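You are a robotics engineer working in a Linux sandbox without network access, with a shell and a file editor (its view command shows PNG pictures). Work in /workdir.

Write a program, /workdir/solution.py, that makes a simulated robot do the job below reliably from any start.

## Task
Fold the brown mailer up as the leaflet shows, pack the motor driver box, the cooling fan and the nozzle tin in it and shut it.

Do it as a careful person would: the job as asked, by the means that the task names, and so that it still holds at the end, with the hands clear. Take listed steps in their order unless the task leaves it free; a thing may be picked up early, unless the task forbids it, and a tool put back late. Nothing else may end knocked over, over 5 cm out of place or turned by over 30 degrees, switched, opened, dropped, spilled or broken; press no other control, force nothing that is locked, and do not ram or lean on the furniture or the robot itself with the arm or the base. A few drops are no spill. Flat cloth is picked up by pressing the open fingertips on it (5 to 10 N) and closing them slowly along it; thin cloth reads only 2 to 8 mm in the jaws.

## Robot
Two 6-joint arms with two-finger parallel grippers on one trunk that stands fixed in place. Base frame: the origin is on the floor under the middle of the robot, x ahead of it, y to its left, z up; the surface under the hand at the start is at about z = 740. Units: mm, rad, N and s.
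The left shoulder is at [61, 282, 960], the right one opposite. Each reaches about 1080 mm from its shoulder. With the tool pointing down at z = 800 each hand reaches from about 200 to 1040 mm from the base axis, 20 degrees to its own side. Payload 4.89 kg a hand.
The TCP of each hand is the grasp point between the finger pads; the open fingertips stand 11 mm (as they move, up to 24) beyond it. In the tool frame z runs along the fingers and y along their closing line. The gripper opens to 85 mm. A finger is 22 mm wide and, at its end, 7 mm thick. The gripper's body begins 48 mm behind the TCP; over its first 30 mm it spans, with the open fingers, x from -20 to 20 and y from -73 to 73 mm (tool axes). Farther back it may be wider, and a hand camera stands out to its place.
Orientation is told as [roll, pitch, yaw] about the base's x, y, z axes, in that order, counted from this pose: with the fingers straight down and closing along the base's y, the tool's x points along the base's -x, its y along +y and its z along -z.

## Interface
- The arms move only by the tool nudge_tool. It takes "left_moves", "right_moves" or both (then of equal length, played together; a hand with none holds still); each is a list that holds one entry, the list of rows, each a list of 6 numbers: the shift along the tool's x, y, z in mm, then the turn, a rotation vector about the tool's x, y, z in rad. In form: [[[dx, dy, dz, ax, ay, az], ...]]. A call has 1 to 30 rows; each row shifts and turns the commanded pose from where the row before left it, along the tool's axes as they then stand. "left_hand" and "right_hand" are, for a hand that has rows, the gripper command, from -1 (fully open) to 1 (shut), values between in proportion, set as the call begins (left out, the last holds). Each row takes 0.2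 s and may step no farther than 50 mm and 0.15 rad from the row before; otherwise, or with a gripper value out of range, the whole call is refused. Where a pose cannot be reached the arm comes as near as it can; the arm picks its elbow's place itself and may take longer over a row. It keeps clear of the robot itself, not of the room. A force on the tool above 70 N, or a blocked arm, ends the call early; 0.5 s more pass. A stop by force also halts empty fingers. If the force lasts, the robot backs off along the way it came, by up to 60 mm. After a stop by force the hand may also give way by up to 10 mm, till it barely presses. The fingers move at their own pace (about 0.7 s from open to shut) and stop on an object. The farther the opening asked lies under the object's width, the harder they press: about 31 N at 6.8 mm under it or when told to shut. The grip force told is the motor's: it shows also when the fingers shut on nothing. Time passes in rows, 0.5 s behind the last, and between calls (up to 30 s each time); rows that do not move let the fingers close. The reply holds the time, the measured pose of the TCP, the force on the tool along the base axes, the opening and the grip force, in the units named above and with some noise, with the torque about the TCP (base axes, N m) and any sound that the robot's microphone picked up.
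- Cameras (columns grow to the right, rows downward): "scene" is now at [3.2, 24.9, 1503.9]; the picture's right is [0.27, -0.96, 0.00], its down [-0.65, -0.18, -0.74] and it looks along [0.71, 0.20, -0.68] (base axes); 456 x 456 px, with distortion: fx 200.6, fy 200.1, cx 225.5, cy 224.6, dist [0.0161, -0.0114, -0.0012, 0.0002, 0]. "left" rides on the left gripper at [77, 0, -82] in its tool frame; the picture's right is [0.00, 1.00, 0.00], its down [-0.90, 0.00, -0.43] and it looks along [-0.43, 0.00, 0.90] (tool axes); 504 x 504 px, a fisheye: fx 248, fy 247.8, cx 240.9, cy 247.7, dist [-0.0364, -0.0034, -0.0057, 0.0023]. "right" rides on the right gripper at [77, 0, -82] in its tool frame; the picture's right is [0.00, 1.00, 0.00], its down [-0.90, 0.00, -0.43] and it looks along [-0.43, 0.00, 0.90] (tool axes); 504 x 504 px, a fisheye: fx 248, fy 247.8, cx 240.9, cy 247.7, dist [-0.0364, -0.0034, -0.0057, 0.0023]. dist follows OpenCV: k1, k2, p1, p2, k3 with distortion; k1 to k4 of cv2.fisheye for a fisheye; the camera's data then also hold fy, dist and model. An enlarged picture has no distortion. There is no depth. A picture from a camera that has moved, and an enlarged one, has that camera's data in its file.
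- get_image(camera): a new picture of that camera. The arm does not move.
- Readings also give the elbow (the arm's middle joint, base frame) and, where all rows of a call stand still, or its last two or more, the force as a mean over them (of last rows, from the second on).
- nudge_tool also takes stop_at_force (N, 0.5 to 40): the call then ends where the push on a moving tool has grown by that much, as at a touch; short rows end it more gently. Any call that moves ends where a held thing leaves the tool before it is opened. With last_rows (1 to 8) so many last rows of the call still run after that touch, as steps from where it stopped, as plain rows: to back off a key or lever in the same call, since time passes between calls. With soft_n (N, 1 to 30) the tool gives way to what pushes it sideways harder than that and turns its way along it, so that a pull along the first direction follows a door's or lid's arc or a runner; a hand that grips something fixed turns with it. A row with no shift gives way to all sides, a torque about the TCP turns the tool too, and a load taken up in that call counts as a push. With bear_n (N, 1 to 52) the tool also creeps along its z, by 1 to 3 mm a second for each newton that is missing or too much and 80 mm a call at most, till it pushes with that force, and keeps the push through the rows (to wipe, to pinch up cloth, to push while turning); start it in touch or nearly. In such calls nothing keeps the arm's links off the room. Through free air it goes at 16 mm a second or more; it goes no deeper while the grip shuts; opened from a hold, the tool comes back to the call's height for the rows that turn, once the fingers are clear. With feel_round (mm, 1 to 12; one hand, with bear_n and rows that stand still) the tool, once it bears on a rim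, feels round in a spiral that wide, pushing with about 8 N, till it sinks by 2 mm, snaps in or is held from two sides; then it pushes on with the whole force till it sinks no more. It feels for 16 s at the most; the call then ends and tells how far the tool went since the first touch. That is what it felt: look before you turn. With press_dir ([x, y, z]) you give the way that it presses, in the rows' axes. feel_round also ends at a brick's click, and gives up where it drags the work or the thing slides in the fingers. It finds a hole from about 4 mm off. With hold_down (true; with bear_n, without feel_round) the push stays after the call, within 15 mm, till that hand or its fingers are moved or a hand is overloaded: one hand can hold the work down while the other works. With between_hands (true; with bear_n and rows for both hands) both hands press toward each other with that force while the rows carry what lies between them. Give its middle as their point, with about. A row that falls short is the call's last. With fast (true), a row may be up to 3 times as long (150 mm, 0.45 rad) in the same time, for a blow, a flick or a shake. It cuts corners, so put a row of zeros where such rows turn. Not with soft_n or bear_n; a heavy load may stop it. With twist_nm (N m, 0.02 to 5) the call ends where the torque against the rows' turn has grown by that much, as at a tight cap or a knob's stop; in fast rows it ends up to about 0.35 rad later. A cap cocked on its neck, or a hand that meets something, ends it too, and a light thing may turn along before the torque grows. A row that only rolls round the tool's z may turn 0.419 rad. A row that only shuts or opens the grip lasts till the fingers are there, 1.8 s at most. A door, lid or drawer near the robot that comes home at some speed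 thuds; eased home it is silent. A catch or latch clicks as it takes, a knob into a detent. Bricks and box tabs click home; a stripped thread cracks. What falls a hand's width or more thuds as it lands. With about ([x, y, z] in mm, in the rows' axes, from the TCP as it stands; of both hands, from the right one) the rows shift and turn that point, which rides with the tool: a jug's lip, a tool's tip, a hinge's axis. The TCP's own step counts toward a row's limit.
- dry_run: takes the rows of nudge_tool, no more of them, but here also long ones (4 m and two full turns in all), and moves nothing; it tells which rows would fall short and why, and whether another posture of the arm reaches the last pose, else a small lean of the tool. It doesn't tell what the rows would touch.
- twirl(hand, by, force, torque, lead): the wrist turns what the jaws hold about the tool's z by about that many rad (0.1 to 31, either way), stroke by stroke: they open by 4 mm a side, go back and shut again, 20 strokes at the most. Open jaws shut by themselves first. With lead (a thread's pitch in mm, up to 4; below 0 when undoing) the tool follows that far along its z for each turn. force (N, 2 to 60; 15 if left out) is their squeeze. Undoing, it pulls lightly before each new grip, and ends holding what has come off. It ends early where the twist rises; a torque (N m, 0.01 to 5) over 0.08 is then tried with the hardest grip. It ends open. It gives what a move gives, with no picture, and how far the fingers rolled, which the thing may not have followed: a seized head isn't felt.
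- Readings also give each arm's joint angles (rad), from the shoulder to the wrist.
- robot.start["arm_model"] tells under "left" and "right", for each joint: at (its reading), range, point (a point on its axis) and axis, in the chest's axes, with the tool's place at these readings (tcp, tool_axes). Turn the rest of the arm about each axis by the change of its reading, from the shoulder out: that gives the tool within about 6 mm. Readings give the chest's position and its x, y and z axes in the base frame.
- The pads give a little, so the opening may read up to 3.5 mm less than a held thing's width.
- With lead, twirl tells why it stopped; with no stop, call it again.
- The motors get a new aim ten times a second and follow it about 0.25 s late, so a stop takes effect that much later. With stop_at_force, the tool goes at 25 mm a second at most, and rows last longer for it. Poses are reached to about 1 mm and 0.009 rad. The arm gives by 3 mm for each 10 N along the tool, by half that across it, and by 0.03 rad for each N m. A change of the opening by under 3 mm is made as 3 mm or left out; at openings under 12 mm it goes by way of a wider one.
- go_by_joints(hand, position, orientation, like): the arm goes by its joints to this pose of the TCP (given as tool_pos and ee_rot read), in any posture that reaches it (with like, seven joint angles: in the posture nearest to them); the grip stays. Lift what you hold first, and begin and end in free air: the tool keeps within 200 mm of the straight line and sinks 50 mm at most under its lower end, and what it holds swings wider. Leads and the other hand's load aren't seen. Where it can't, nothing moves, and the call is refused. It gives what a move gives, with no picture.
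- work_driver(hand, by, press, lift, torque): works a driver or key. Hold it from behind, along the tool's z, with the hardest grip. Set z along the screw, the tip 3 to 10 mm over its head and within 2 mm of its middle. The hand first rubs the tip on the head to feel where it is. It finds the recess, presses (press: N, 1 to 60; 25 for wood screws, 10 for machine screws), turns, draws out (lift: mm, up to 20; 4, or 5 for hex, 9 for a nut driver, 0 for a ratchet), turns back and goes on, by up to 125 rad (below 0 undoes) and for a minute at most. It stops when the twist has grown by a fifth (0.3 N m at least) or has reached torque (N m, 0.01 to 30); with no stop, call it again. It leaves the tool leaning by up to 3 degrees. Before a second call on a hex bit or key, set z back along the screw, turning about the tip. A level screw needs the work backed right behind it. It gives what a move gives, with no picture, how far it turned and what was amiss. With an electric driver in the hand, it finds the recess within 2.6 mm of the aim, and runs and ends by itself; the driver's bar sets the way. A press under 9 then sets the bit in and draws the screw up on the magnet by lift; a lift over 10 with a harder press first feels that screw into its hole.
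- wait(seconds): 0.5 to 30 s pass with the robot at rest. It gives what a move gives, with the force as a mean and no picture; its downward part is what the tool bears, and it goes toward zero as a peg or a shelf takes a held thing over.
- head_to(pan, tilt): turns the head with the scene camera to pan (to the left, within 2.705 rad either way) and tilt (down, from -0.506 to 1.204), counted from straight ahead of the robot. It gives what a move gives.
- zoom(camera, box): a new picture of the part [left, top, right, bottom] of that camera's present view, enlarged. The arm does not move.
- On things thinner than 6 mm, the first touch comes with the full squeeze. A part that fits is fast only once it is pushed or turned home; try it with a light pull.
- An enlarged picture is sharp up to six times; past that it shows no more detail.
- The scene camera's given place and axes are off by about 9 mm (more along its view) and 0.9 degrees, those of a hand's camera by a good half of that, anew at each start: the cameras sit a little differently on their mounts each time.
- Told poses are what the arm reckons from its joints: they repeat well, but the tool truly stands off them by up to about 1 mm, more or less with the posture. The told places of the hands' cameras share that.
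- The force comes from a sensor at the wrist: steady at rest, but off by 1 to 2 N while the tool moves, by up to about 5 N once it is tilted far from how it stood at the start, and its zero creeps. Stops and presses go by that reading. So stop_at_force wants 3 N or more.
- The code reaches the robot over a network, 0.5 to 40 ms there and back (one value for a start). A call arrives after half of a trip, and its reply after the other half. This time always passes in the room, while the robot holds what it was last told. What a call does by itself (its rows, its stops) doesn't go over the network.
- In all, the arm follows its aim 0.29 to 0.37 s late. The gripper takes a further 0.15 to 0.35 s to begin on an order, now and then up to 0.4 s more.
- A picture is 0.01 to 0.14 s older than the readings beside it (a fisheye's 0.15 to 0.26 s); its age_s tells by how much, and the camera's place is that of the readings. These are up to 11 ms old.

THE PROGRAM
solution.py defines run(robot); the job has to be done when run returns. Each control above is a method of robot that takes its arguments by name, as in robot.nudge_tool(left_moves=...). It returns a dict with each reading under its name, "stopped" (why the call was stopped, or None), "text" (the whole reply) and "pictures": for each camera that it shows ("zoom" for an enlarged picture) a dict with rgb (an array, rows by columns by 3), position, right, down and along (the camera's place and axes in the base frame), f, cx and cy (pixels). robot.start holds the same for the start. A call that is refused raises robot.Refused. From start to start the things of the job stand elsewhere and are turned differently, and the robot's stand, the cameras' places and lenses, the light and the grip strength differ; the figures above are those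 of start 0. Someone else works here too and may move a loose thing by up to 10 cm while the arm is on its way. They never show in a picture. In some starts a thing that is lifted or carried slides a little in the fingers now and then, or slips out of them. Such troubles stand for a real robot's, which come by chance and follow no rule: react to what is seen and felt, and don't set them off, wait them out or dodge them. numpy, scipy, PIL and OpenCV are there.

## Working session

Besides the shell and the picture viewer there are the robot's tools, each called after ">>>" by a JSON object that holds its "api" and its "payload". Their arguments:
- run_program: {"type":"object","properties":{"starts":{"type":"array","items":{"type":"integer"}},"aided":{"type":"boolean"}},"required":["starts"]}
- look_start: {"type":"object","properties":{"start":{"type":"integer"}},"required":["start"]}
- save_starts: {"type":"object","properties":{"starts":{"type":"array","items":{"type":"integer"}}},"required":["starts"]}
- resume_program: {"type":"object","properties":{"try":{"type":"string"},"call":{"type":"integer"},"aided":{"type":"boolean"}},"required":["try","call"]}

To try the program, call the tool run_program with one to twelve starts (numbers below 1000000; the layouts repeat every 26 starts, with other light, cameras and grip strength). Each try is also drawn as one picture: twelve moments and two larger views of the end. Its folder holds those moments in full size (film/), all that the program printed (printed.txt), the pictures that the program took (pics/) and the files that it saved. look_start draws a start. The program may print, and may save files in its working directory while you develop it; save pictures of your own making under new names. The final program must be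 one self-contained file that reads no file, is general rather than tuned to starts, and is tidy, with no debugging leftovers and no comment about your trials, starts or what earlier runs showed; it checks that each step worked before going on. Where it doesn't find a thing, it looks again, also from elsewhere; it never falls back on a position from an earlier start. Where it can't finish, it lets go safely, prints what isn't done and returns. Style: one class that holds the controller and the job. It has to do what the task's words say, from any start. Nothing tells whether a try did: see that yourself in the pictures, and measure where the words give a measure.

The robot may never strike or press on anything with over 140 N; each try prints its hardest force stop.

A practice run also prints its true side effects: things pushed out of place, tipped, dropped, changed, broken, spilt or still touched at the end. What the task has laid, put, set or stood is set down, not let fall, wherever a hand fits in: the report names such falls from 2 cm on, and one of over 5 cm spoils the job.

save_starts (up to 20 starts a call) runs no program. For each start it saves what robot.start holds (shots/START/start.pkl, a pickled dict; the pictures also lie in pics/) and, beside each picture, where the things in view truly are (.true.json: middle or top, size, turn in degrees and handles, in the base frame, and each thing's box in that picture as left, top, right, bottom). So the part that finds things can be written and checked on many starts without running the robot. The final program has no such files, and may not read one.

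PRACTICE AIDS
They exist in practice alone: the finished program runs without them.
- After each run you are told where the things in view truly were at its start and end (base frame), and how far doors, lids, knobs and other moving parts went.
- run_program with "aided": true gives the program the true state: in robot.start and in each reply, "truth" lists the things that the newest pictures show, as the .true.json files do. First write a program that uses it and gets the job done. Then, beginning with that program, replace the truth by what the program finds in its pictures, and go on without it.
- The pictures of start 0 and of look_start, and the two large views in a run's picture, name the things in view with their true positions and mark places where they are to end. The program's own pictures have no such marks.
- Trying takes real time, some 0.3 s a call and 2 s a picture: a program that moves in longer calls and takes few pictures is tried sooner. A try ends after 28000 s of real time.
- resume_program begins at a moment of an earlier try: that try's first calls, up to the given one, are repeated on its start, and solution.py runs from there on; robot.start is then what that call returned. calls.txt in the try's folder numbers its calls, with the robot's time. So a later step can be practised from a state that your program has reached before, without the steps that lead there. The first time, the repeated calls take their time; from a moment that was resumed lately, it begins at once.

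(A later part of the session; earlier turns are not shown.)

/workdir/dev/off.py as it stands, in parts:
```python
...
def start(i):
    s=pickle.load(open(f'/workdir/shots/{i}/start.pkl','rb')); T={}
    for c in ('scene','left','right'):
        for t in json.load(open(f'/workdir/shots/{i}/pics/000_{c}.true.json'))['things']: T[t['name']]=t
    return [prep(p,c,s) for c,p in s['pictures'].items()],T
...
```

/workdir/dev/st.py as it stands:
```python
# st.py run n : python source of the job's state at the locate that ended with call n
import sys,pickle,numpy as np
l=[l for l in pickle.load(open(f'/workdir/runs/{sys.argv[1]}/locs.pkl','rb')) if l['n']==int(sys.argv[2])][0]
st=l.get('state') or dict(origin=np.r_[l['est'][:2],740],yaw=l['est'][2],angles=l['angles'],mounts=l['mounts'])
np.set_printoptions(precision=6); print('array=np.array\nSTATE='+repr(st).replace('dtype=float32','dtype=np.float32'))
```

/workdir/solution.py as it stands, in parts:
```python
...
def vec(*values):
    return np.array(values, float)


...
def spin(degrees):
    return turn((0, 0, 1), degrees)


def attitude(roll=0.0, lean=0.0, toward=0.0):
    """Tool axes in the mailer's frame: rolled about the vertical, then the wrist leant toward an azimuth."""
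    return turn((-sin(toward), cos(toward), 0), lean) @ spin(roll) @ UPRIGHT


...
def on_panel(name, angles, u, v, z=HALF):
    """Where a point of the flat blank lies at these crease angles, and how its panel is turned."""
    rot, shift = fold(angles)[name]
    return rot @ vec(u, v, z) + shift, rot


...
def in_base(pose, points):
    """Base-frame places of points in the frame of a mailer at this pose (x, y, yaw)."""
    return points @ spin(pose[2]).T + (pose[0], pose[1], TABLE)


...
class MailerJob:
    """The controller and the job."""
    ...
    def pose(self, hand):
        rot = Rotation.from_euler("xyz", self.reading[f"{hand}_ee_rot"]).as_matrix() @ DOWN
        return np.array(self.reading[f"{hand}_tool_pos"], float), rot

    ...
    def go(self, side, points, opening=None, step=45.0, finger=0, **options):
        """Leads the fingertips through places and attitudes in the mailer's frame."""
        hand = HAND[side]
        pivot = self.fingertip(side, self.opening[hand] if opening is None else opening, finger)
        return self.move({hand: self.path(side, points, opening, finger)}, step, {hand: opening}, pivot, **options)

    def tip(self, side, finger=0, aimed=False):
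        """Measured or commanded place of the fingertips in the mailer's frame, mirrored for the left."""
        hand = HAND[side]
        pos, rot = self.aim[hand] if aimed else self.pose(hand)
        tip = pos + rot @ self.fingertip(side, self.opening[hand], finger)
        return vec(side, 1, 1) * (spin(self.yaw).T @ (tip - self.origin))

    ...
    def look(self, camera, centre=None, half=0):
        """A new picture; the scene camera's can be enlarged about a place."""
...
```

View /workdir/pics/t.png

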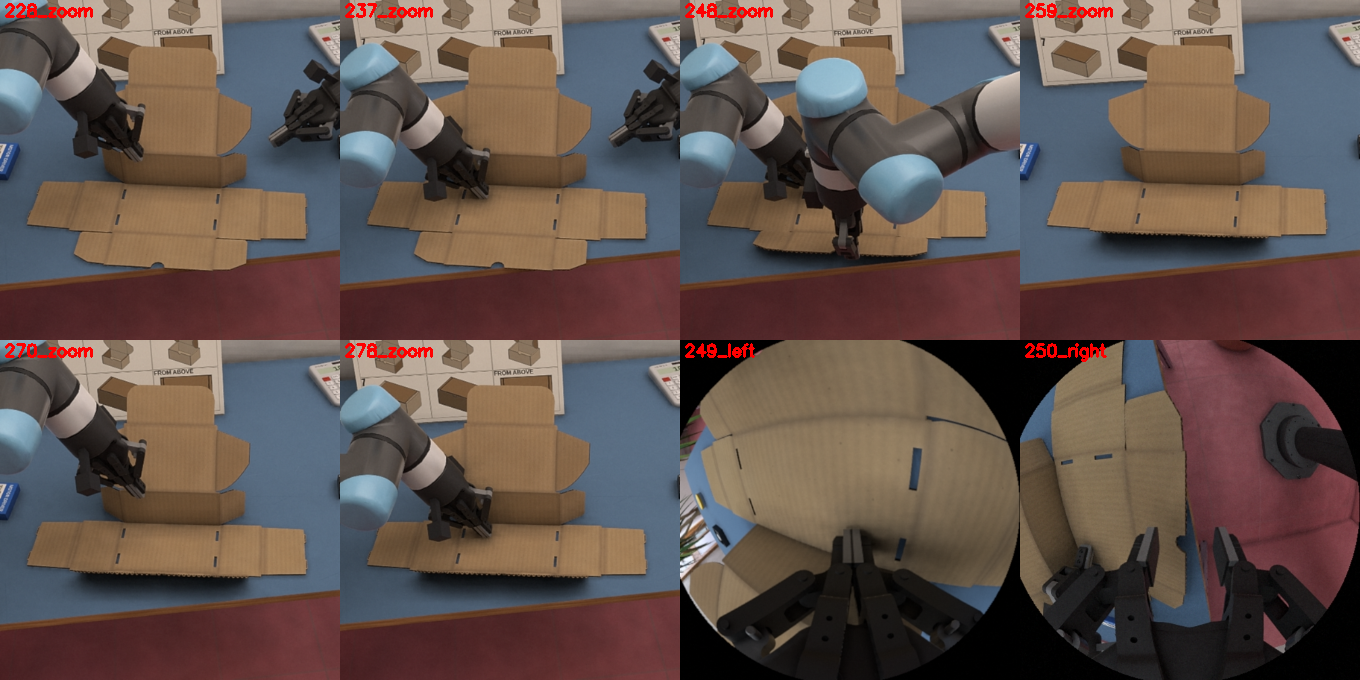

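```bash
cd /workdir && cat dev/res.sh; cat dev/mk.sh; ls dev
```

```text
#!/bin/bash
# res.sh run n < body   (body: def seq(j)) -> solution.py for resume_program at call n
cd /workdir; { python3 dev/st.py $1 $2; cat <<'E2'
class Job(Shutting,Dbg):
    quiet=('STEP','set ','parked','held','edge','peeled','carried','curled','ear','rolled','foot','28','lid bent','wing 140','tuck 113','lid 66')
    def report(s,*a):
        import io,contextlib
        with contextlib.redirect_stdout(io.StringIO()) as f: Dbg.report(s,*a)
        open('locs.txt','a').write(f.getvalue())
def run(robot):
    j=Job(Spy(robot)); j.restore(STATE)
    try: seq(j)
    except Setback as e:
        print('SETBACK',str(e)[:300]); j.log('end'); j.snap()
E2
cat; } > dev/e20.py; dev/mk.sh e20
#!/bin/bash
cd /workdir; cat dev/core.py dev/dbg.py dev/vis.py dev/vis2.py dev/see.py dev/items.py dev/fold.py dev/lid.py dev/$1.py > solution.py; python3 -c "import ast;ast.parse(open('solution.py').read())"; date
arm.py
cam.py
check.py
core.py
dbg.py
e1.py
e10.py
e11.py
e12.py
e13.py
e14.py
e15.py
e16.py
e17.py
e18.py
e19.py
e2.py
e20.py
e3.py
e4.py
e5.py
e6.py
e7.py
e8.py
e9.py
ev.py
final.py
fold.py
geo.py
head.txt
ikcheck.py
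items.py
last.sh
lib.py
lid.py
mk.sh
mont.py
off.py
old
res.sh
see.py
st.py
sub.py
t.py
tab.py
undef.py
vis.py
vis2.py
```

```bash
cd /workdir && python3 - <<'E'
src=open('dev/old/final1.py').read()
src=src[:src.rindex('def run(robot):')]
src+='''
def run(robot):
    j=MailerJob(robot)
    j.opening={'left':0.0,'right':40.0}
    wedge=attitude(90,60,-90)
    pos,rot=j.pose('right')
    F=rot@wedge.T
    j.yaw=math.degrees(math.atan2(F[1,0],F[0,0]))
    j.origin=j.origin+spin(j.yaw)@(j.tip(1,-1)-(30,-110,13))
    print(j.origin,j.yaw,j.tip(-1))
    j.wide=j.look('scene')
    def under(front): return on_panel("front", {"front": front}, 30, -116.5, 0)[0], wedge
    pts=[under(a) for a in range(30,111,10)]
    mid=((pts[-1][0]+(30,-110,62))/2,wedge)
    for k,p in enumerate(pts+[mid,((30,-110,62),wedge)]):
        try: j.go(1,[p],finger=-1)
        except RuntimeError as e: print('STOP',e); break
        print(k,np.round(p[0]),'L',j.reading['left_wrist_force'],'R',j.reading['right_wrist_force'],np.round(j.tip(-1),1))
        if k in (6,8): j.look('scene',in_base(j.place,vec(0,0,60)),170); j.look('left'); j.look('right')
'''
open('solution.py','w').write(src)
E
```

```text
(no output)
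```

>>> {"api": "resume_program", "payload": {"try": "057_start272", "call": 219}}

```text
start 272: the program ran to its end; ended at 301 s after 18 calls; force stops 0; side effects: mailer is still touched; picture: runs/058_start272/film.png
truly, at the start (base frame, mm): brown mailer middle [754.0, -52.0, 741.0], turned -104.0 degrees; motor driver box middle [905.0, 215.0, 748.0], turned -139.0 degrees; brown mailer inside top [758.0, -53.0, 743.0], turned -104.0 degrees; cooling fan middle [868.0, -295.0, 748.0], turned -101.0 degrees; nozzle tin middle [631.0, -209.0, 748.0], turned -23.0 degrees; brown mailer right inner wall middle [707.0, -245.0, 741.0], turned to 0.0 degrees (shut 90.0, open 0.0); brown mailer right wall top middle [716.0, -209.0, 741.0], turned to 0.0 degrees (shut 90.0, open 0.0); brown mailer right outer wall middle [725.0, -172.0, 741.0], turned to -0.0 degrees (shut 90.0, open 0.0); brown mailer right front ear middle [641.0, -138.0, 741.0], turned to -0.0 degrees (shut 90.0, open 0.0); brown mailer right back ear middle [815.0, -181.0, 741.0], turned to 0.0 degrees (shut 90.0, open 0.0); brown mailer left front ear middle [693.0, 76.0, 741.0], turned to -0.0 degrees (shut 90.0, open 0.0); brown mailer front wall middle [666.0, -31.0, 741.0], turned to 0.0 degrees (shut 90.0, open 0.0); brown mailer left wall top middle [792.0, 104.0, 741.0], turned to 0.0 degrees (shut 90.0, open 0.0); brown mailer left outer wall middle [783.0, 67.0, 741.0], turned to -0.0 degrees (shut 90.0, open 0.0); brown mailer left inner wall middle [801.0, 140.0, 741.0], turned to 0.0 degrees (shut 90.0, open 0.0); brown mailer right lid wing middle [905.0, -195.0, 741.0], turned to 0.0 degrees (shut 90.0, open 0.0)
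truly, at the end (base frame, mm): brown mailer middle [698.0, 4.0, 741.0], turned -101.0 degrees; motor driver box middle [850.0, 302.0, 748.0], turned 170.0 degrees; brown mailer inside top [702.0, 3.0, 743.0], turned -101.0 degrees; cooling fan middle [804.0, -343.0, 748.0], turned -100.0 degrees; nozzle tin middle [700.0, -378.0, 748.0], turned -49.0 degrees; brown mailer back wall middle [757.0, -7.0, 776.0], turned to 84.4 degrees (shut 90.0, open 0.0); brown mailer left back ear middle [792.0, 93.0, 773.0], turned to -38.2 degrees (shut 90.0, open 0.0); brown mailer left outer wall middle [721.0, 125.0, 742.0], turned to 0.1 degrees (shut 90.0, open 0.0); brown mailer front wall middle [623.0, 18.0, 769.0], turned to 53.5 degrees (shut 90.0, open 0.0); brown mailer right front ear middle [603.0, -90.0, 768.0], turned to 0.1 degrees (shut 90.0, open 0.0); brown mailer left wall top middle [728.0, 162.0, 742.0], turned to 0.0 degrees (shut 90.0, open 0.0); brown mailer left front ear middle [644.0, 126.0, 768.0], turned to 0.1 degrees (shut 90.0, open 0.0); brown mailer left lid wing middle [813.0, 86.0, 853.0], turned to 0.0 degrees (shut 90.0, open 0.0); brown mailer lid middle [794.0, -14.0, 853.0], turned to -33.4 degrees (shut 90.0, open 0.0); brown mailer left inner wall middle [735.0, 198.0, 742.0], turned to -0.0 degrees (shut 90.0, open 0.0); brown mailer right back ear middle [752.0, -113.0, 773.0], turned to -37.1 degrees (shut 90.0, open 0.0)
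truly, parts that move: brown mailer right inner wall turns from 90 (shut) to 0 (open) degrees: 0 at the start, 0 to 0.1 on the way, 0 at the end; brown mailer right wall top turns from 90 (shut) to 0 (open) degrees: 0 at the start, 0 to 1.1 on the way, 0.9 at the end; brown mailer right outer wall turns from 90 (shut) to 0 (open) degrees: -0 at the start, -0 to 0.7 on the way, 0.1 at the end; brown mailer right front ear turns from 90 (shut) to 0 (open) degrees: -0 at the start, -0 to 0.1 on the way, 0.1 at the end; brown mailer right back ear turns from 90 (shut) to 0 (open) degrees: 0 at the start, -73.3 to 0.1 on the way, -37.1 at the end; brown mailer left front ear turns from 90 (shut) to 0 (open) degrees: -0 at the start, -0 to 0.1 on the way, 0.1 at the end; brown mailer front wall turns from 90 (shut) to 0 (open) degrees: 0 at the start, 0 to 108.9 on the way, 53.5 at the end; brown mailer left wall top turns from 90 (shut) to 0 (open) degrees: 0 at the start, 0 to 0 on the way, 0 at the end
[698.33208927   4.45600512 739.60712159] -100.58804959486791 [43.35094087 29.33604663  4.61897927]
0 [  30. -109.   30.] L [1.1, -0.4, 40.9] R [2.0, 0.8, -3.8] [43.4 29.3  4.6]
1 [  30. -103.   39.] L [1.2, -0.2, 41.0] R [-0.1, 1.1, -3.1] [43.4 29.3  4.6]
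2 [ 30. -96.  46.] L [0.9, -0.2, 41.3] R [-0.5, 0.7, -4.8] [43.4 29.3  4.6]
3 [ 30. -88.  53.] L [1.0, -0.3, 41.0] R [-0.7, 1.1, -4.1] [43.4 29.3  4.6]
4 [ 30. -78.  57.] L [1.0, -0.3, 41.0] R [-1.3, -0.3, -3.8] [43.4 29.3  4.6]
5 [ 30. -68.  60.] L [1.1, -0.4, 40.8] R [-1.7, 0.1, -2.5] [43.4 29.3  4.6]
6 [ 30. -58.  61.] L [0.8, 0.0, 41.3] R [-2.0, 1.6, -2.3] [43.4 29.3  4.6]
7 [ 30. -47.  61.] L [1.4, -0.3, 40.9] R [-1.1, 1.7, -0.5] [43.4 29.3  4.6]
8 [ 30. -37.  58.] L [1.1, -0.2, 41.0] R [-0.7, 3.4, -0.1] [43.4 29.3  4.6]
9 [ 30. -74.  60.] L [1.1, -0.1, 40.9] R [1.0, 0.4, -2.7] [43.4 29.3  4.6]
10 [  30 -110   62] L [1.1, -0.1, 40.9] R [2.2, -0.6, -1.7] [43.4 29.3  4.6]
```

```bash
cd /workdir && python3 - <<'E'
import cv2,numpy as np,glob
fs=sorted(glob.glob('runs/058_start272/pics/*.png'))[-6:]
print(fs)
t=[]
for n in fs:
    a=cv2.resize(cv2.imread(n),(420,420)); cv2.putText(a,n.split('/')[-1],(4,16),0,0.55,(0,0,255),2); t.append(a)
cv2.imwrite('pics/t.png',np.vstack([np.hstack(t[:3]),np.hstack(t[3:])]))
E
cat > solution.py <<'E'
def run(robot):
    print(robot.start['text'][:2500])
E
```

```text
['runs/058_start272/pics/261_zoom.png', 'runs/058_start272/pics/262_left.png', 'runs/058_start272/pics/263_right.png', 'runs/058_start272/pics/266_zoom.png', 'runs/058_start272/pics/267_left.png', 'runs/058_start272/pics/268_right.png']
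```

View /workdir/pics/t.png

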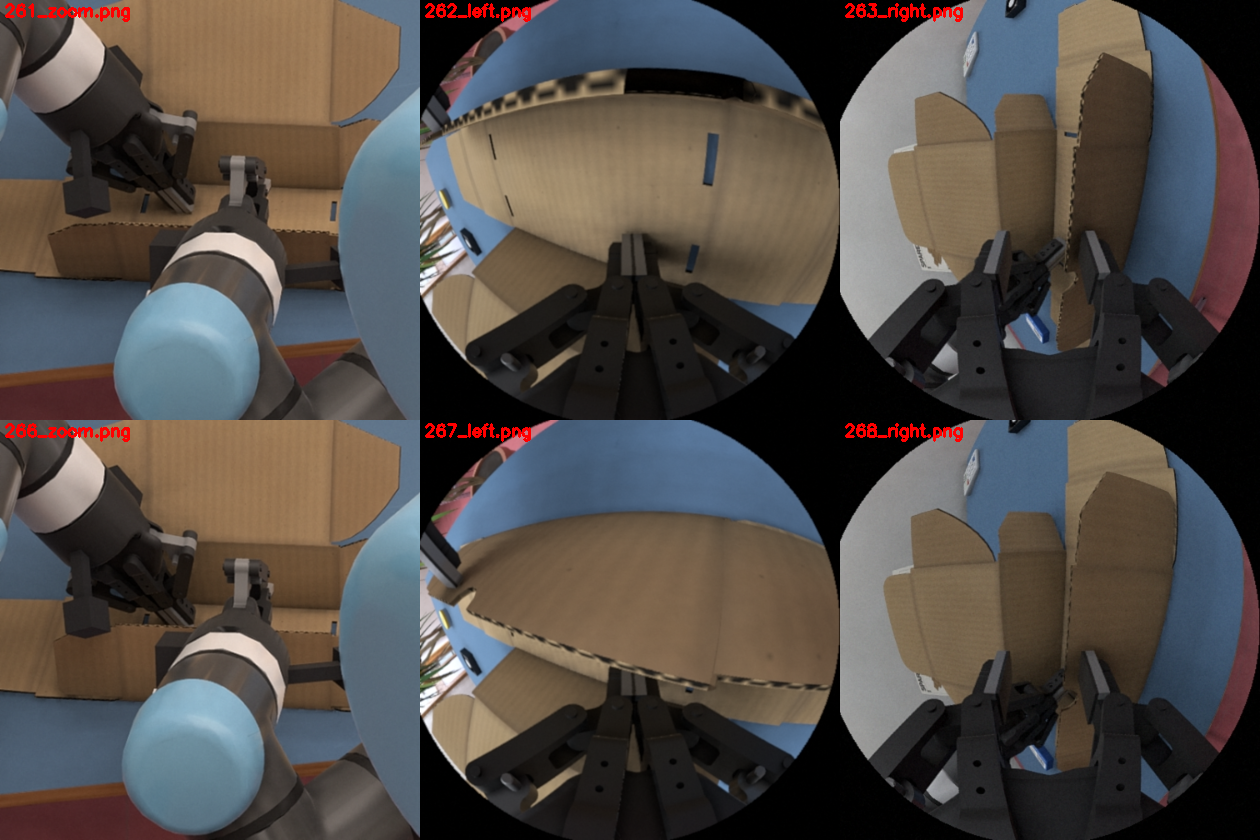

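>>> {"api": "resume_program", "payload": {"try": "057_start272", "call": 220}}

```text
start 272: the program ran to its end; ended at 294 s after 0 calls; force stops 1, the hardest at 70 N; side effects: mailer is still touched; mailer front is still touched; picture: runs/059_start272/film.png
truly, at the start (base frame, mm): brown mailer middle [754.0, -52.0, 741.0], turned -104.0 degrees; motor driver box middle [905.0, 215.0, 748.0], turned -139.0 degrees; brown mailer inside top [758.0, -53.0, 743.0], turned -104.0 degrees; cooling fan middle [868.0, -295.0, 748.0], turned -101.0 degrees; nozzle tin middle [631.0, -209.0, 748.0], turned -23.0 degrees; brown mailer right inner wall middle [707.0, -245.0, 741.0], turned to 0.0 degrees (shut 90.0, open 0.0); brown mailer right wall top middle [716.0, -209.0, 741.0], turned to 0.0 degrees (shut 90.0, open 0.0); brown mailer right outer wall middle [725.0, -172.0, 741.0], turned to -0.0 degrees (shut 90.0, open 0.0); brown mailer right front ear middle [641.0, -138.0, 741.0], turned to -0.0 degrees (shut 90.0, open 0.0); brown mailer right back ear middle [815.0, -181.0, 741.0], turned to 0.0 degrees (shut 90.0, open 0.0); brown mailer left front ear middle [693.0, 76.0, 741.0], turned to -0.0 degrees (shut 90.0, open 0.0); brown mailer front wall middle [666.0, -31.0, 741.0], turned to 0.0 degrees (shut 90.0, open 0.0); brown mailer left wall top middle [792.0, 104.0, 741.0], turned to 0.0 degrees (shut 90.0, open 0.0); brown mailer left outer wall middle [783.0, 67.0, 741.0], turned to -0.0 degrees (shut 90.0, open 0.0); brown mailer left inner wall middle [801.0, 140.0, 741.0], turned to 0.0 degrees (shut 90.0, open 0.0); brown mailer right lid wing middle [905.0, -195.0, 741.0], turned to 0.0 degrees (shut 90.0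, open 0.0)
truly, at the end (base frame, mm): brown mailer middle [701.0, 4.0, 741.0], turned -100.0 degrees; motor driver box middle [850.0, 302.0, 748.0], turned 170.0 degrees; brown mailer inside top [705.0, 3.0, 743.0], turned -100.0 degrees; cooling fan middle [804.0, -343.0, 748.0], turned -100.0 degrees; nozzle tin middle [700.0, -378.0, 748.0], turned -49.0 degrees; brown mailer back wall middle [761.0, -7.0, 776.0], turned to 82.6 degrees (shut 90.0, open 0.0); brown mailer front wall middle [622.0, 18.0, 767.0], turned to 48.0 degrees (shut 90.0, open 0.0); brown mailer left back ear middle [794.0, 94.0, 772.0], turned to -38.2 degrees (shut 90.0, open 0.0); brown mailer left outer wall middle [722.0, 125.0, 742.0], turned to 0.1 degrees (shut 90.0, open 0.0); brown mailer right front ear middle [604.0, -91.0, 766.0], turned to 0.1 degrees (shut 90.0, open 0.0); brown mailer left wall top middle [729.0, 162.0, 742.0], turned to -0.0 degrees (shut 90.0, open 0.0); brown mailer left front ear middle [642.0, 126.0, 766.0], turned to 0.1 degrees (shut 90.0, open 0.0); brown mailer left lid wing middle [818.0, 87.0, 851.0], turned to 0.0 degrees (shut 90.0, open 0.0); brown mailer lid middle [800.0, -14.0, 852.0], turned to -33.3 degrees (shut 90.0, open 0.0); brown mailer left inner wall middle [735.0, 199.0, 742.0], turned to -0.0 degrees (shut 90.0, open 0.0); brown mailer right outer wall middle [679.0, -117.0, 742.0], turned to 0.1 degrees (shut 90.0, open 0.0)
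truly, parts that move: brown mailer right inner wall turns from 90 (shut) to 0 (open) degrees: 0 at the start, 0 to 0 on the way, 0 at the end; brown mailer right wall top turns from 90 (shut) to 0 (open) degrees: 0 at the start, 0 to 0 on the way, 0 at the end; brown mailer right outer wall turns from 90 (shut) to 0 (open) degrees: -0 at the start, -0 to 0.1 on the way, 0.1 at the end; brown mailer right front ear turns from 90 (shut) to 0 (open) degrees: -0 at the start, -0 to 0.1 on the way, 0.1 at the end; brown mailer right back ear turns from 90 (shut) to 0 (open) degrees: 0 at the start, 0 to 0 on the way, 0 at the end; brown mailer left front ear turns from 90 (shut) to 0 (open) degrees: -0 at the start, -0 to 0.1 on the way, 0.1 at the end; brown mailer front wall turns from 90 (shut) to 0 (open) degrees: 0 at the start, 0 to 48.1 on the way, 48 at the end; brown mailer left wall top turns from 90 (shut) to 0 (open) degrees: 0 at the start, 0 to 0 on the way, -0 at the end
time_s: 293.5
left_tool_pos: [735.1, 52.9, 767.1]
left_ee_rot: [-0.445, -0.118, -0.182]
left_wrist_force: [0.7, 1.2, 4.4]
left_ft_torque: [0.09, -0.01, -0.01]
left_gripper_width: 0.0
left_gripper_force: 0.1
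left_joint angles: [0.183, 0.853, 0.0, 1.471, 2.443, 1.126, 0.002]
left_elbow: [373.1, 355.0, 1240.0]
right_tool_pos: [596.0, -7.8, 828.3]
right_ee_rot: [-1.049, -0.004, 1.386]
right_wrist_force: [-2.3, -0.1, 1.4]
right_ft_torque: [-0.11, 0.05, -0.13]
right_gripper_width: 40.1
right_gripper_force: 0.2
right_joint angles: [0.695, 0.864, 0.0, 1.878, 3.58, 2.3, -1.025]
right_elbow: [304.0, -207.0, 1236.2]
right joints allow a turn about the tool's z of: [4.014, -1.92]
chest position: [-0.8, 0.1, 959.8]
chest axes: [[1.0, -0.0001, 0.0007], [0.0001, 1.0, 0.0], [-0.0007, 0.0, 1.0]]
head pan, tilt: [-0.124, 0.852]
stops so far: 1, the hardest at 70 N
stopped in row 11 (left hand): the force on the tool passed its limit at 70 N (the readings are from after the stop); the commanded pose is now the measured one
```

```bash
cd /workdir && cp dev/old/final1.py solution.py && cmp solution.py runs/057_start272/solution.py && echo restored
```

```text
restored
```

>>> {"api": "run_program", "payload": {"starts": [284,285,520,522,526,527,531,533,535,536,539,540]}}

```text
start 284: the program ran to its end; ended at 748 s after 525 calls; force stops 0; side effects: none; picture: runs/060_start284/film.png
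truly, at the start (base frame, mm): brown mailer middle [747.0, 87.0, 741.0], turned -124.0 degrees; motor driver box middle [731.0, 436.0, 748.0], turned -145.0 degrees; brown mailer inside top [751.0, 85.0, 743.0], turned -124.0 degrees; cooling fan middle [878.0, -277.0, 748.0], turned 133.0 degrees; nozzle tin middle [783.0, -207.0, 748.0], turned 156.0 degrees; brown mailer left front ear middle [735.0, 228.0, 741.0], turned to -0.0 degrees (shut 90.0, open 0.0); brown mailer front wall middle [672.0, 138.0, 741.0], turned to 0.0 degrees (shut 90.0, open 0.0); brown mailer left outer wall middle [816.0, 189.0, 741.0], turned to -0.0 degrees (shut 90.0, open 0.0); brown mailer left wall top middle [837.0, 220.0, 741.0], turned to 0.0 degrees (shut 90.0, open 0.0); brown mailer left inner wall middle [858.0, 251.0, 741.0], turned to 0.0 degrees (shut 90.0, open 0.0); brown mailer right front ear middle [611.0, 46.0, 741.0], turned to -0.0 degrees (shut 90.0, open 0.0); brown mailer right inner wall middle [636.0, -77.0, 741.0], turned to 0.0 degrees (shut 90.0, open 0.0); brown mailer right wall top middle [657.0, -46.0, 741.0], turned to 0.0 degrees (shut 90.0, open 0.0); brown mailer left back ear middle [883.0, 128.0, 741.0], turned to 0.0 degrees (shut 90.0, open 0.0); brown mailer back wall middle [823.0, 36.0, 741.0], turned to -0.0 degrees (shut 90.0, open 0.0); brown mailer right outer wall middle [678.0, -15.0, 741.0], turned to -0.0 degrees (shut 90.0, open 0.0)
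truly, at the end (base frame, mm): brown mailer middle [695.0, 62.0, 741.0], turned -99.0 degrees; brown mailer right wall top middle [682.0, -22.0, 810.0], turned to 93.4 degrees (shut 90.0, open 0.0); brown mailer left wall top middle [708.0, 147.0, 810.0], turned to 92.8 degrees (shut 90.0, open 0.0); brown mailer right front ear middle [651.0, -17.0, 775.0], turned to 89.5 degrees (shut 90.0, open 0.0); brown mailer right outer wall middle [682.0, -25.0, 776.0], turned to 89.6 degrees (shut 90.0, open 0.0); brown mailer left outer wall middle [709.0, 150.0, 776.0], turned to 89.6 degrees (shut 90.0, open 0.0); brown mailer right lid wing middle [685.0, -12.0, 783.0], turned to 94.1 degrees (shut 90.0, open 0.0); brown mailer right inner wall middle [683.0, -18.0, 776.0], turned to 86.0 degrees (shut 90.0, open 0.0); brown mailer left lid wing middle [708.0, 136.0, 783.0], turned to 94.1 degrees (shut 90.0, open 0.0); brown mailer left inner wall middle [707.0, 143.0, 776.0], turned to 86.6 degrees (shut 90.0, open 0.0); brown mailer lid middle [695.0, 62.0, 808.0], turned to 91.5 degrees (shut 90.0, open 0.0); brown mailer front wall middle [639.0, 71.0, 776.0], turned to 89.3 degrees (shut 90.0, open 0.0); brown mailer tuck flap middle [642.0, 71.0, 775.0], turned to 88.1 degrees (shut 90.0, open 0.0)
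truly, parts that move: brown mailer left front ear turns from 90 (shut) to 0 (open) degrees: -0 at the start, -78.8 to 172 on the way, 89.5 at the end; brown mailer front wall turns from 90 (shut) to 0 (open) degrees: 0 at the start, 0 to 162 on the way, 89.3 at the end; brown mailer left outer wall turns from 90 (shut) to 0 (open) degrees: -0 at the start, -0 to 90.4 on the way, 89.6 at the end; brown mailer left wall top turns from 90 (shut) to 0 (open) degrees: 0 at the start, -1.2 to 94.1 on the way, 92.8 at the end; brown mailer left inner wall turns from 90 (shut) to 0 (open) degrees: 0 at the start, 0 to 134.4 on the way, 86.6 at the end; brown mailer right front ear turns from 90 (shut) to 0 (open) degrees: -0 at the start, -78.8 to 167.9 on the way, 89.5 at the end; brown mailer right inner wall turns from 90 (shut) to 0 (open) degrees: 0 at the start, 0 to 133.8 on the way, 86 at the end; brown mailer right wall top turns from 90 (shut) to 0 (open) degrees: 0 at the start, -0.2 to 95 on the way, 93.4 at the end
The mailer is folded, packed and shut.

start 285: the program ran to its end; ended at 782 s after 540 calls; force stops 0; side effects: none; picture: runs/060_start285/film.png
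truly, at the start (base frame, mm): brown mailer middle [762.0, 261.0, 741.0], turned -118.0 degrees; motor driver box middle [703.0, 499.0, 748.0], turned 104.0 degrees; brown mailer inside top [766.0, 259.0, 743.0], turned -118.0 degrees; cooling fan middle [790.0, -263.0, 748.0], turned 74.0 degrees; nozzle tin middle [684.0, -69.0, 748.0], turned -167.0 degrees; brown mailer left front ear middle [733.0, 400.0, 741.0], turned to -0.0 degrees (shut 90.0, open 0.0); brown mailer front wall middle [682.0, 303.0, 741.0], turned to 0.0 degrees (shut 90.0, open 0.0); brown mailer left outer wall middle [819.0, 370.0, 741.0], turned to -0.0 degrees (shut 90.0, open 0.0); brown mailer left wall top middle [836.0, 403.0, 741.0], turned to 0.0 degrees (shut 90.0, open 0.0); brown mailer left inner wall middle [854.0, 436.0, 741.0], turned to 0.0 degrees (shut 90.0, open 0.0); brown mailer right inner wall middle [670.0, 85.0, 741.0], turned to 0.0 degrees (shut 90.0, open 0.0); brown mailer right front ear middle [632.0, 205.0, 741.0], turned to -0.0 degrees (shut 90.0, open 0.0); brown mailer right wall top middle [688.0, 118.0, 741.0], turned to 0.0 degrees (shut 90.0, open 0.0); brown mailer left back ear middle [892.0, 317.0, 741.0], turned to 0.0 degrees (shut 90.0, open 0.0); brown mailer right outer wall middle [705.0, 152.0, 741.0], turned to -0.0 degrees (shut 90.0, open 0.0); brown mailer back wall middle [843.0, 219.0, 741.0], turned to -0.0 degrees (shut 90.0, open 0.0)
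truly, at the end (base frame, mm): brown mailer middle [695.0, 89.0, 741.0], turned -98.0 degrees; brown mailer right wall top middle [683.0, 5.0, 810.0], turned to 93.8 degrees (shut 90.0, open 0.0); brown mailer left wall top middle [707.0, 174.0, 810.0], turned to 93.4 degrees (shut 90.0, open 0.0); brown mailer right front ear middle [651.0, 10.0, 775.0], turned to 89.5 degrees (shut 90.0, open 0.0); brown mailer right outer wall middle [682.0, 2.0, 776.0], turned to 89.6 degrees (shut 90.0, open 0.0); brown mailer right lid wing middle [686.0, 15.0, 783.0], turned to 94.5 degrees (shut 90.0, open 0.0); brown mailer right inner wall middle [683.0, 9.0, 776.0], turned to 85.6 degrees (shut 90.0, open 0.0); brown mailer left outer wall middle [707.0, 177.0, 776.0], turned to 89.6 degrees (shut 90.0, open 0.0); brown mailer left lid wing middle [707.0, 163.0, 783.0], turned to 94.8 degrees (shut 90.0, open 0.0); brown mailer left inner wall middle [706.0, 170.0, 776.0], turned to 86.0 degrees (shut 90.0, open 0.0); brown mailer lid middle [695.0, 89.0, 808.0], turned to 91.5 degrees (shut 90.0, open 0.0); brown mailer front wall middle [639.0, 97.0, 776.0], turned to 89.4 degrees (shut 90.0, open 0.0); brown mailer tuck flap middle [642.0, 97.0, 775.0], turned to 88.2 degrees (shut 90.0, open 0.0)
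truly, parts that move: brown mailer left front ear turns from 90 (shut) to 0 (open) degrees: -0 at the start, -78.9 to 172 on the way, 89.5 at the end; brown mailer front wall turns from 90 (shut) to 0 (open) degrees: 0 at the start, 0 to 162.1 on the way, 89.4 at the end; brown mailer left outer wall turns from 90 (shut) to 0 (open) degrees: -0 at the start, -0 to 90.4 on the way, 89.6 at the end; brown mailer left wall top turns from 90 (shut) to 0 (open) degrees: 0 at the start, -1.2 to 94.8 on the way, 93.4 at the end; brown mailer left inner wall turns from 90 (shut) to 0 (open) degrees: 0 at the start, 0 to 134.9 on the way, 86 at the end; brown mailer right inner wall turns from 90 (shut) to 0 (open) degrees: 0 at the start, 0 to 134.1 on the way, 85.6 at the end; brown mailer right front ear turns from 90 (shut) to 0 (open) degrees: -0 at the start, -78.9 to 167.7 on the way, 89.5 at the end; brown mailer right wall top turns from 90 (shut) to 0 (open) degrees: 0 at the start, -1.1 to 94.8 on the way, 93.8 at the end
Trying again, because out of reach.
The mailer is folded, packed and shut.

start 520: the program ran to its end; ended at 793 s after 560 calls; force stops 0; side effects: none; picture: runs/060_start520/film.png
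truly, at the start (base frame, mm): brown mailer middle [716.0, 123.0, 741.0], turned -93.0 degrees; motor driver box middle [703.0, 449.0, 748.0], turned 118.0 degrees; brown mailer inside top [720.0, 123.0, 743.0], turned -93.0 degrees; cooling fan middle [962.0, -162.0, 748.0], turned 163.0 degrees; nozzle tin middle [701.0, -158.0, 748.0], turned -175.0 degrees; brown mailer left front ear middle [632.0, 238.0, 741.0], turned to -0.0 degrees (shut 90.0, open 0.0); brown mailer left inner wall middle [726.0, 321.0, 741.0], turned to 0.0 degrees (shut 90.0, open 0.0); brown mailer left wall top middle [724.0, 284.0, 741.0], turned to 0.0 degrees (shut 90.0, open 0.0); brown mailer left outer wall middle [722.0, 246.0, 741.0], turned to -0.0 degrees (shut 90.0, open 0.0); brown mailer right inner wall middle [705.0, -75.0, 741.0], turned to 0.0 degrees (shut 90.0, open 0.0); brown mailer right wall top middle [707.0, -38.0, 741.0], turned to 0.0 degrees (shut 90.0, open 0.0); brown mailer right front ear middle [620.0, 18.0, 741.0], turned to -0.0 degrees (shut 90.0, open 0.0); brown mailer right outer wall middle [709.0, 0.0, 741.0], turned to -0.0 degrees (shut 90.0, open 0.0); brown mailer front wall middle [625.0, 128.0, 741.0], turned to 0.0 degrees (shut 90.0, open 0.0); brown mailer left back ear middle [811.0, 228.0, 741.0], turned to 0.0 degrees (shut 90.0, open 0.0); brown mailer right back ear middle [799.0, 8.0, 741.0], turned to 0.0 degrees (shut 90.0, open 0.0)
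truly, at the end (base frame, mm): brown mailer middle [699.0, 92.0, 741.0], turned -98.0 degrees; brown mailer right wall top middle [687.0, 8.0, 810.0], turned to 92.7 degrees (shut 90.0, open 0.0); brown mailer left wall top middle [710.0, 177.0, 810.0], turned to 92.9 degrees (shut 90.0, open 0.0); brown mailer right front ear middle [656.0, 12.0, 775.0], turned to 89.5 degrees (shut 90.0, open 0.0); brown mailer right outer wall middle [686.0, 5.0, 776.0], turned to 89.6 degrees (shut 90.0, open 0.0); brown mailer left outer wall middle [711.0, 180.0, 776.0], turned to 89.6 degrees (shut 90.0, open 0.0); brown mailer right lid wing middle [690.0, 18.0, 783.0], turned to 94.6 degrees (shut 90.0, open 0.0); brown mailer right inner wall middle [687.0, 12.0, 776.0], turned to 86.7 degrees (shut 90.0, open 0.0); brown mailer left lid wing middle [710.0, 167.0, 783.0], turned to 94.2 degrees (shut 90.0, open 0.0); brown mailer left inner wall middle [710.0, 173.0, 776.0], turned to 86.5 degrees (shut 90.0, open 0.0); brown mailer lid middle [699.0, 92.0, 808.0], turned to 91.5 degrees (shut 90.0, open 0.0); brown mailer front wall middle [642.0, 100.0, 776.0], turned to 89.4 degrees (shut 90.0, open 0.0); brown mailer tuck flap middle [645.0, 100.0, 775.0], turned to 88.1 degrees (shut 90.0, open 0.0)
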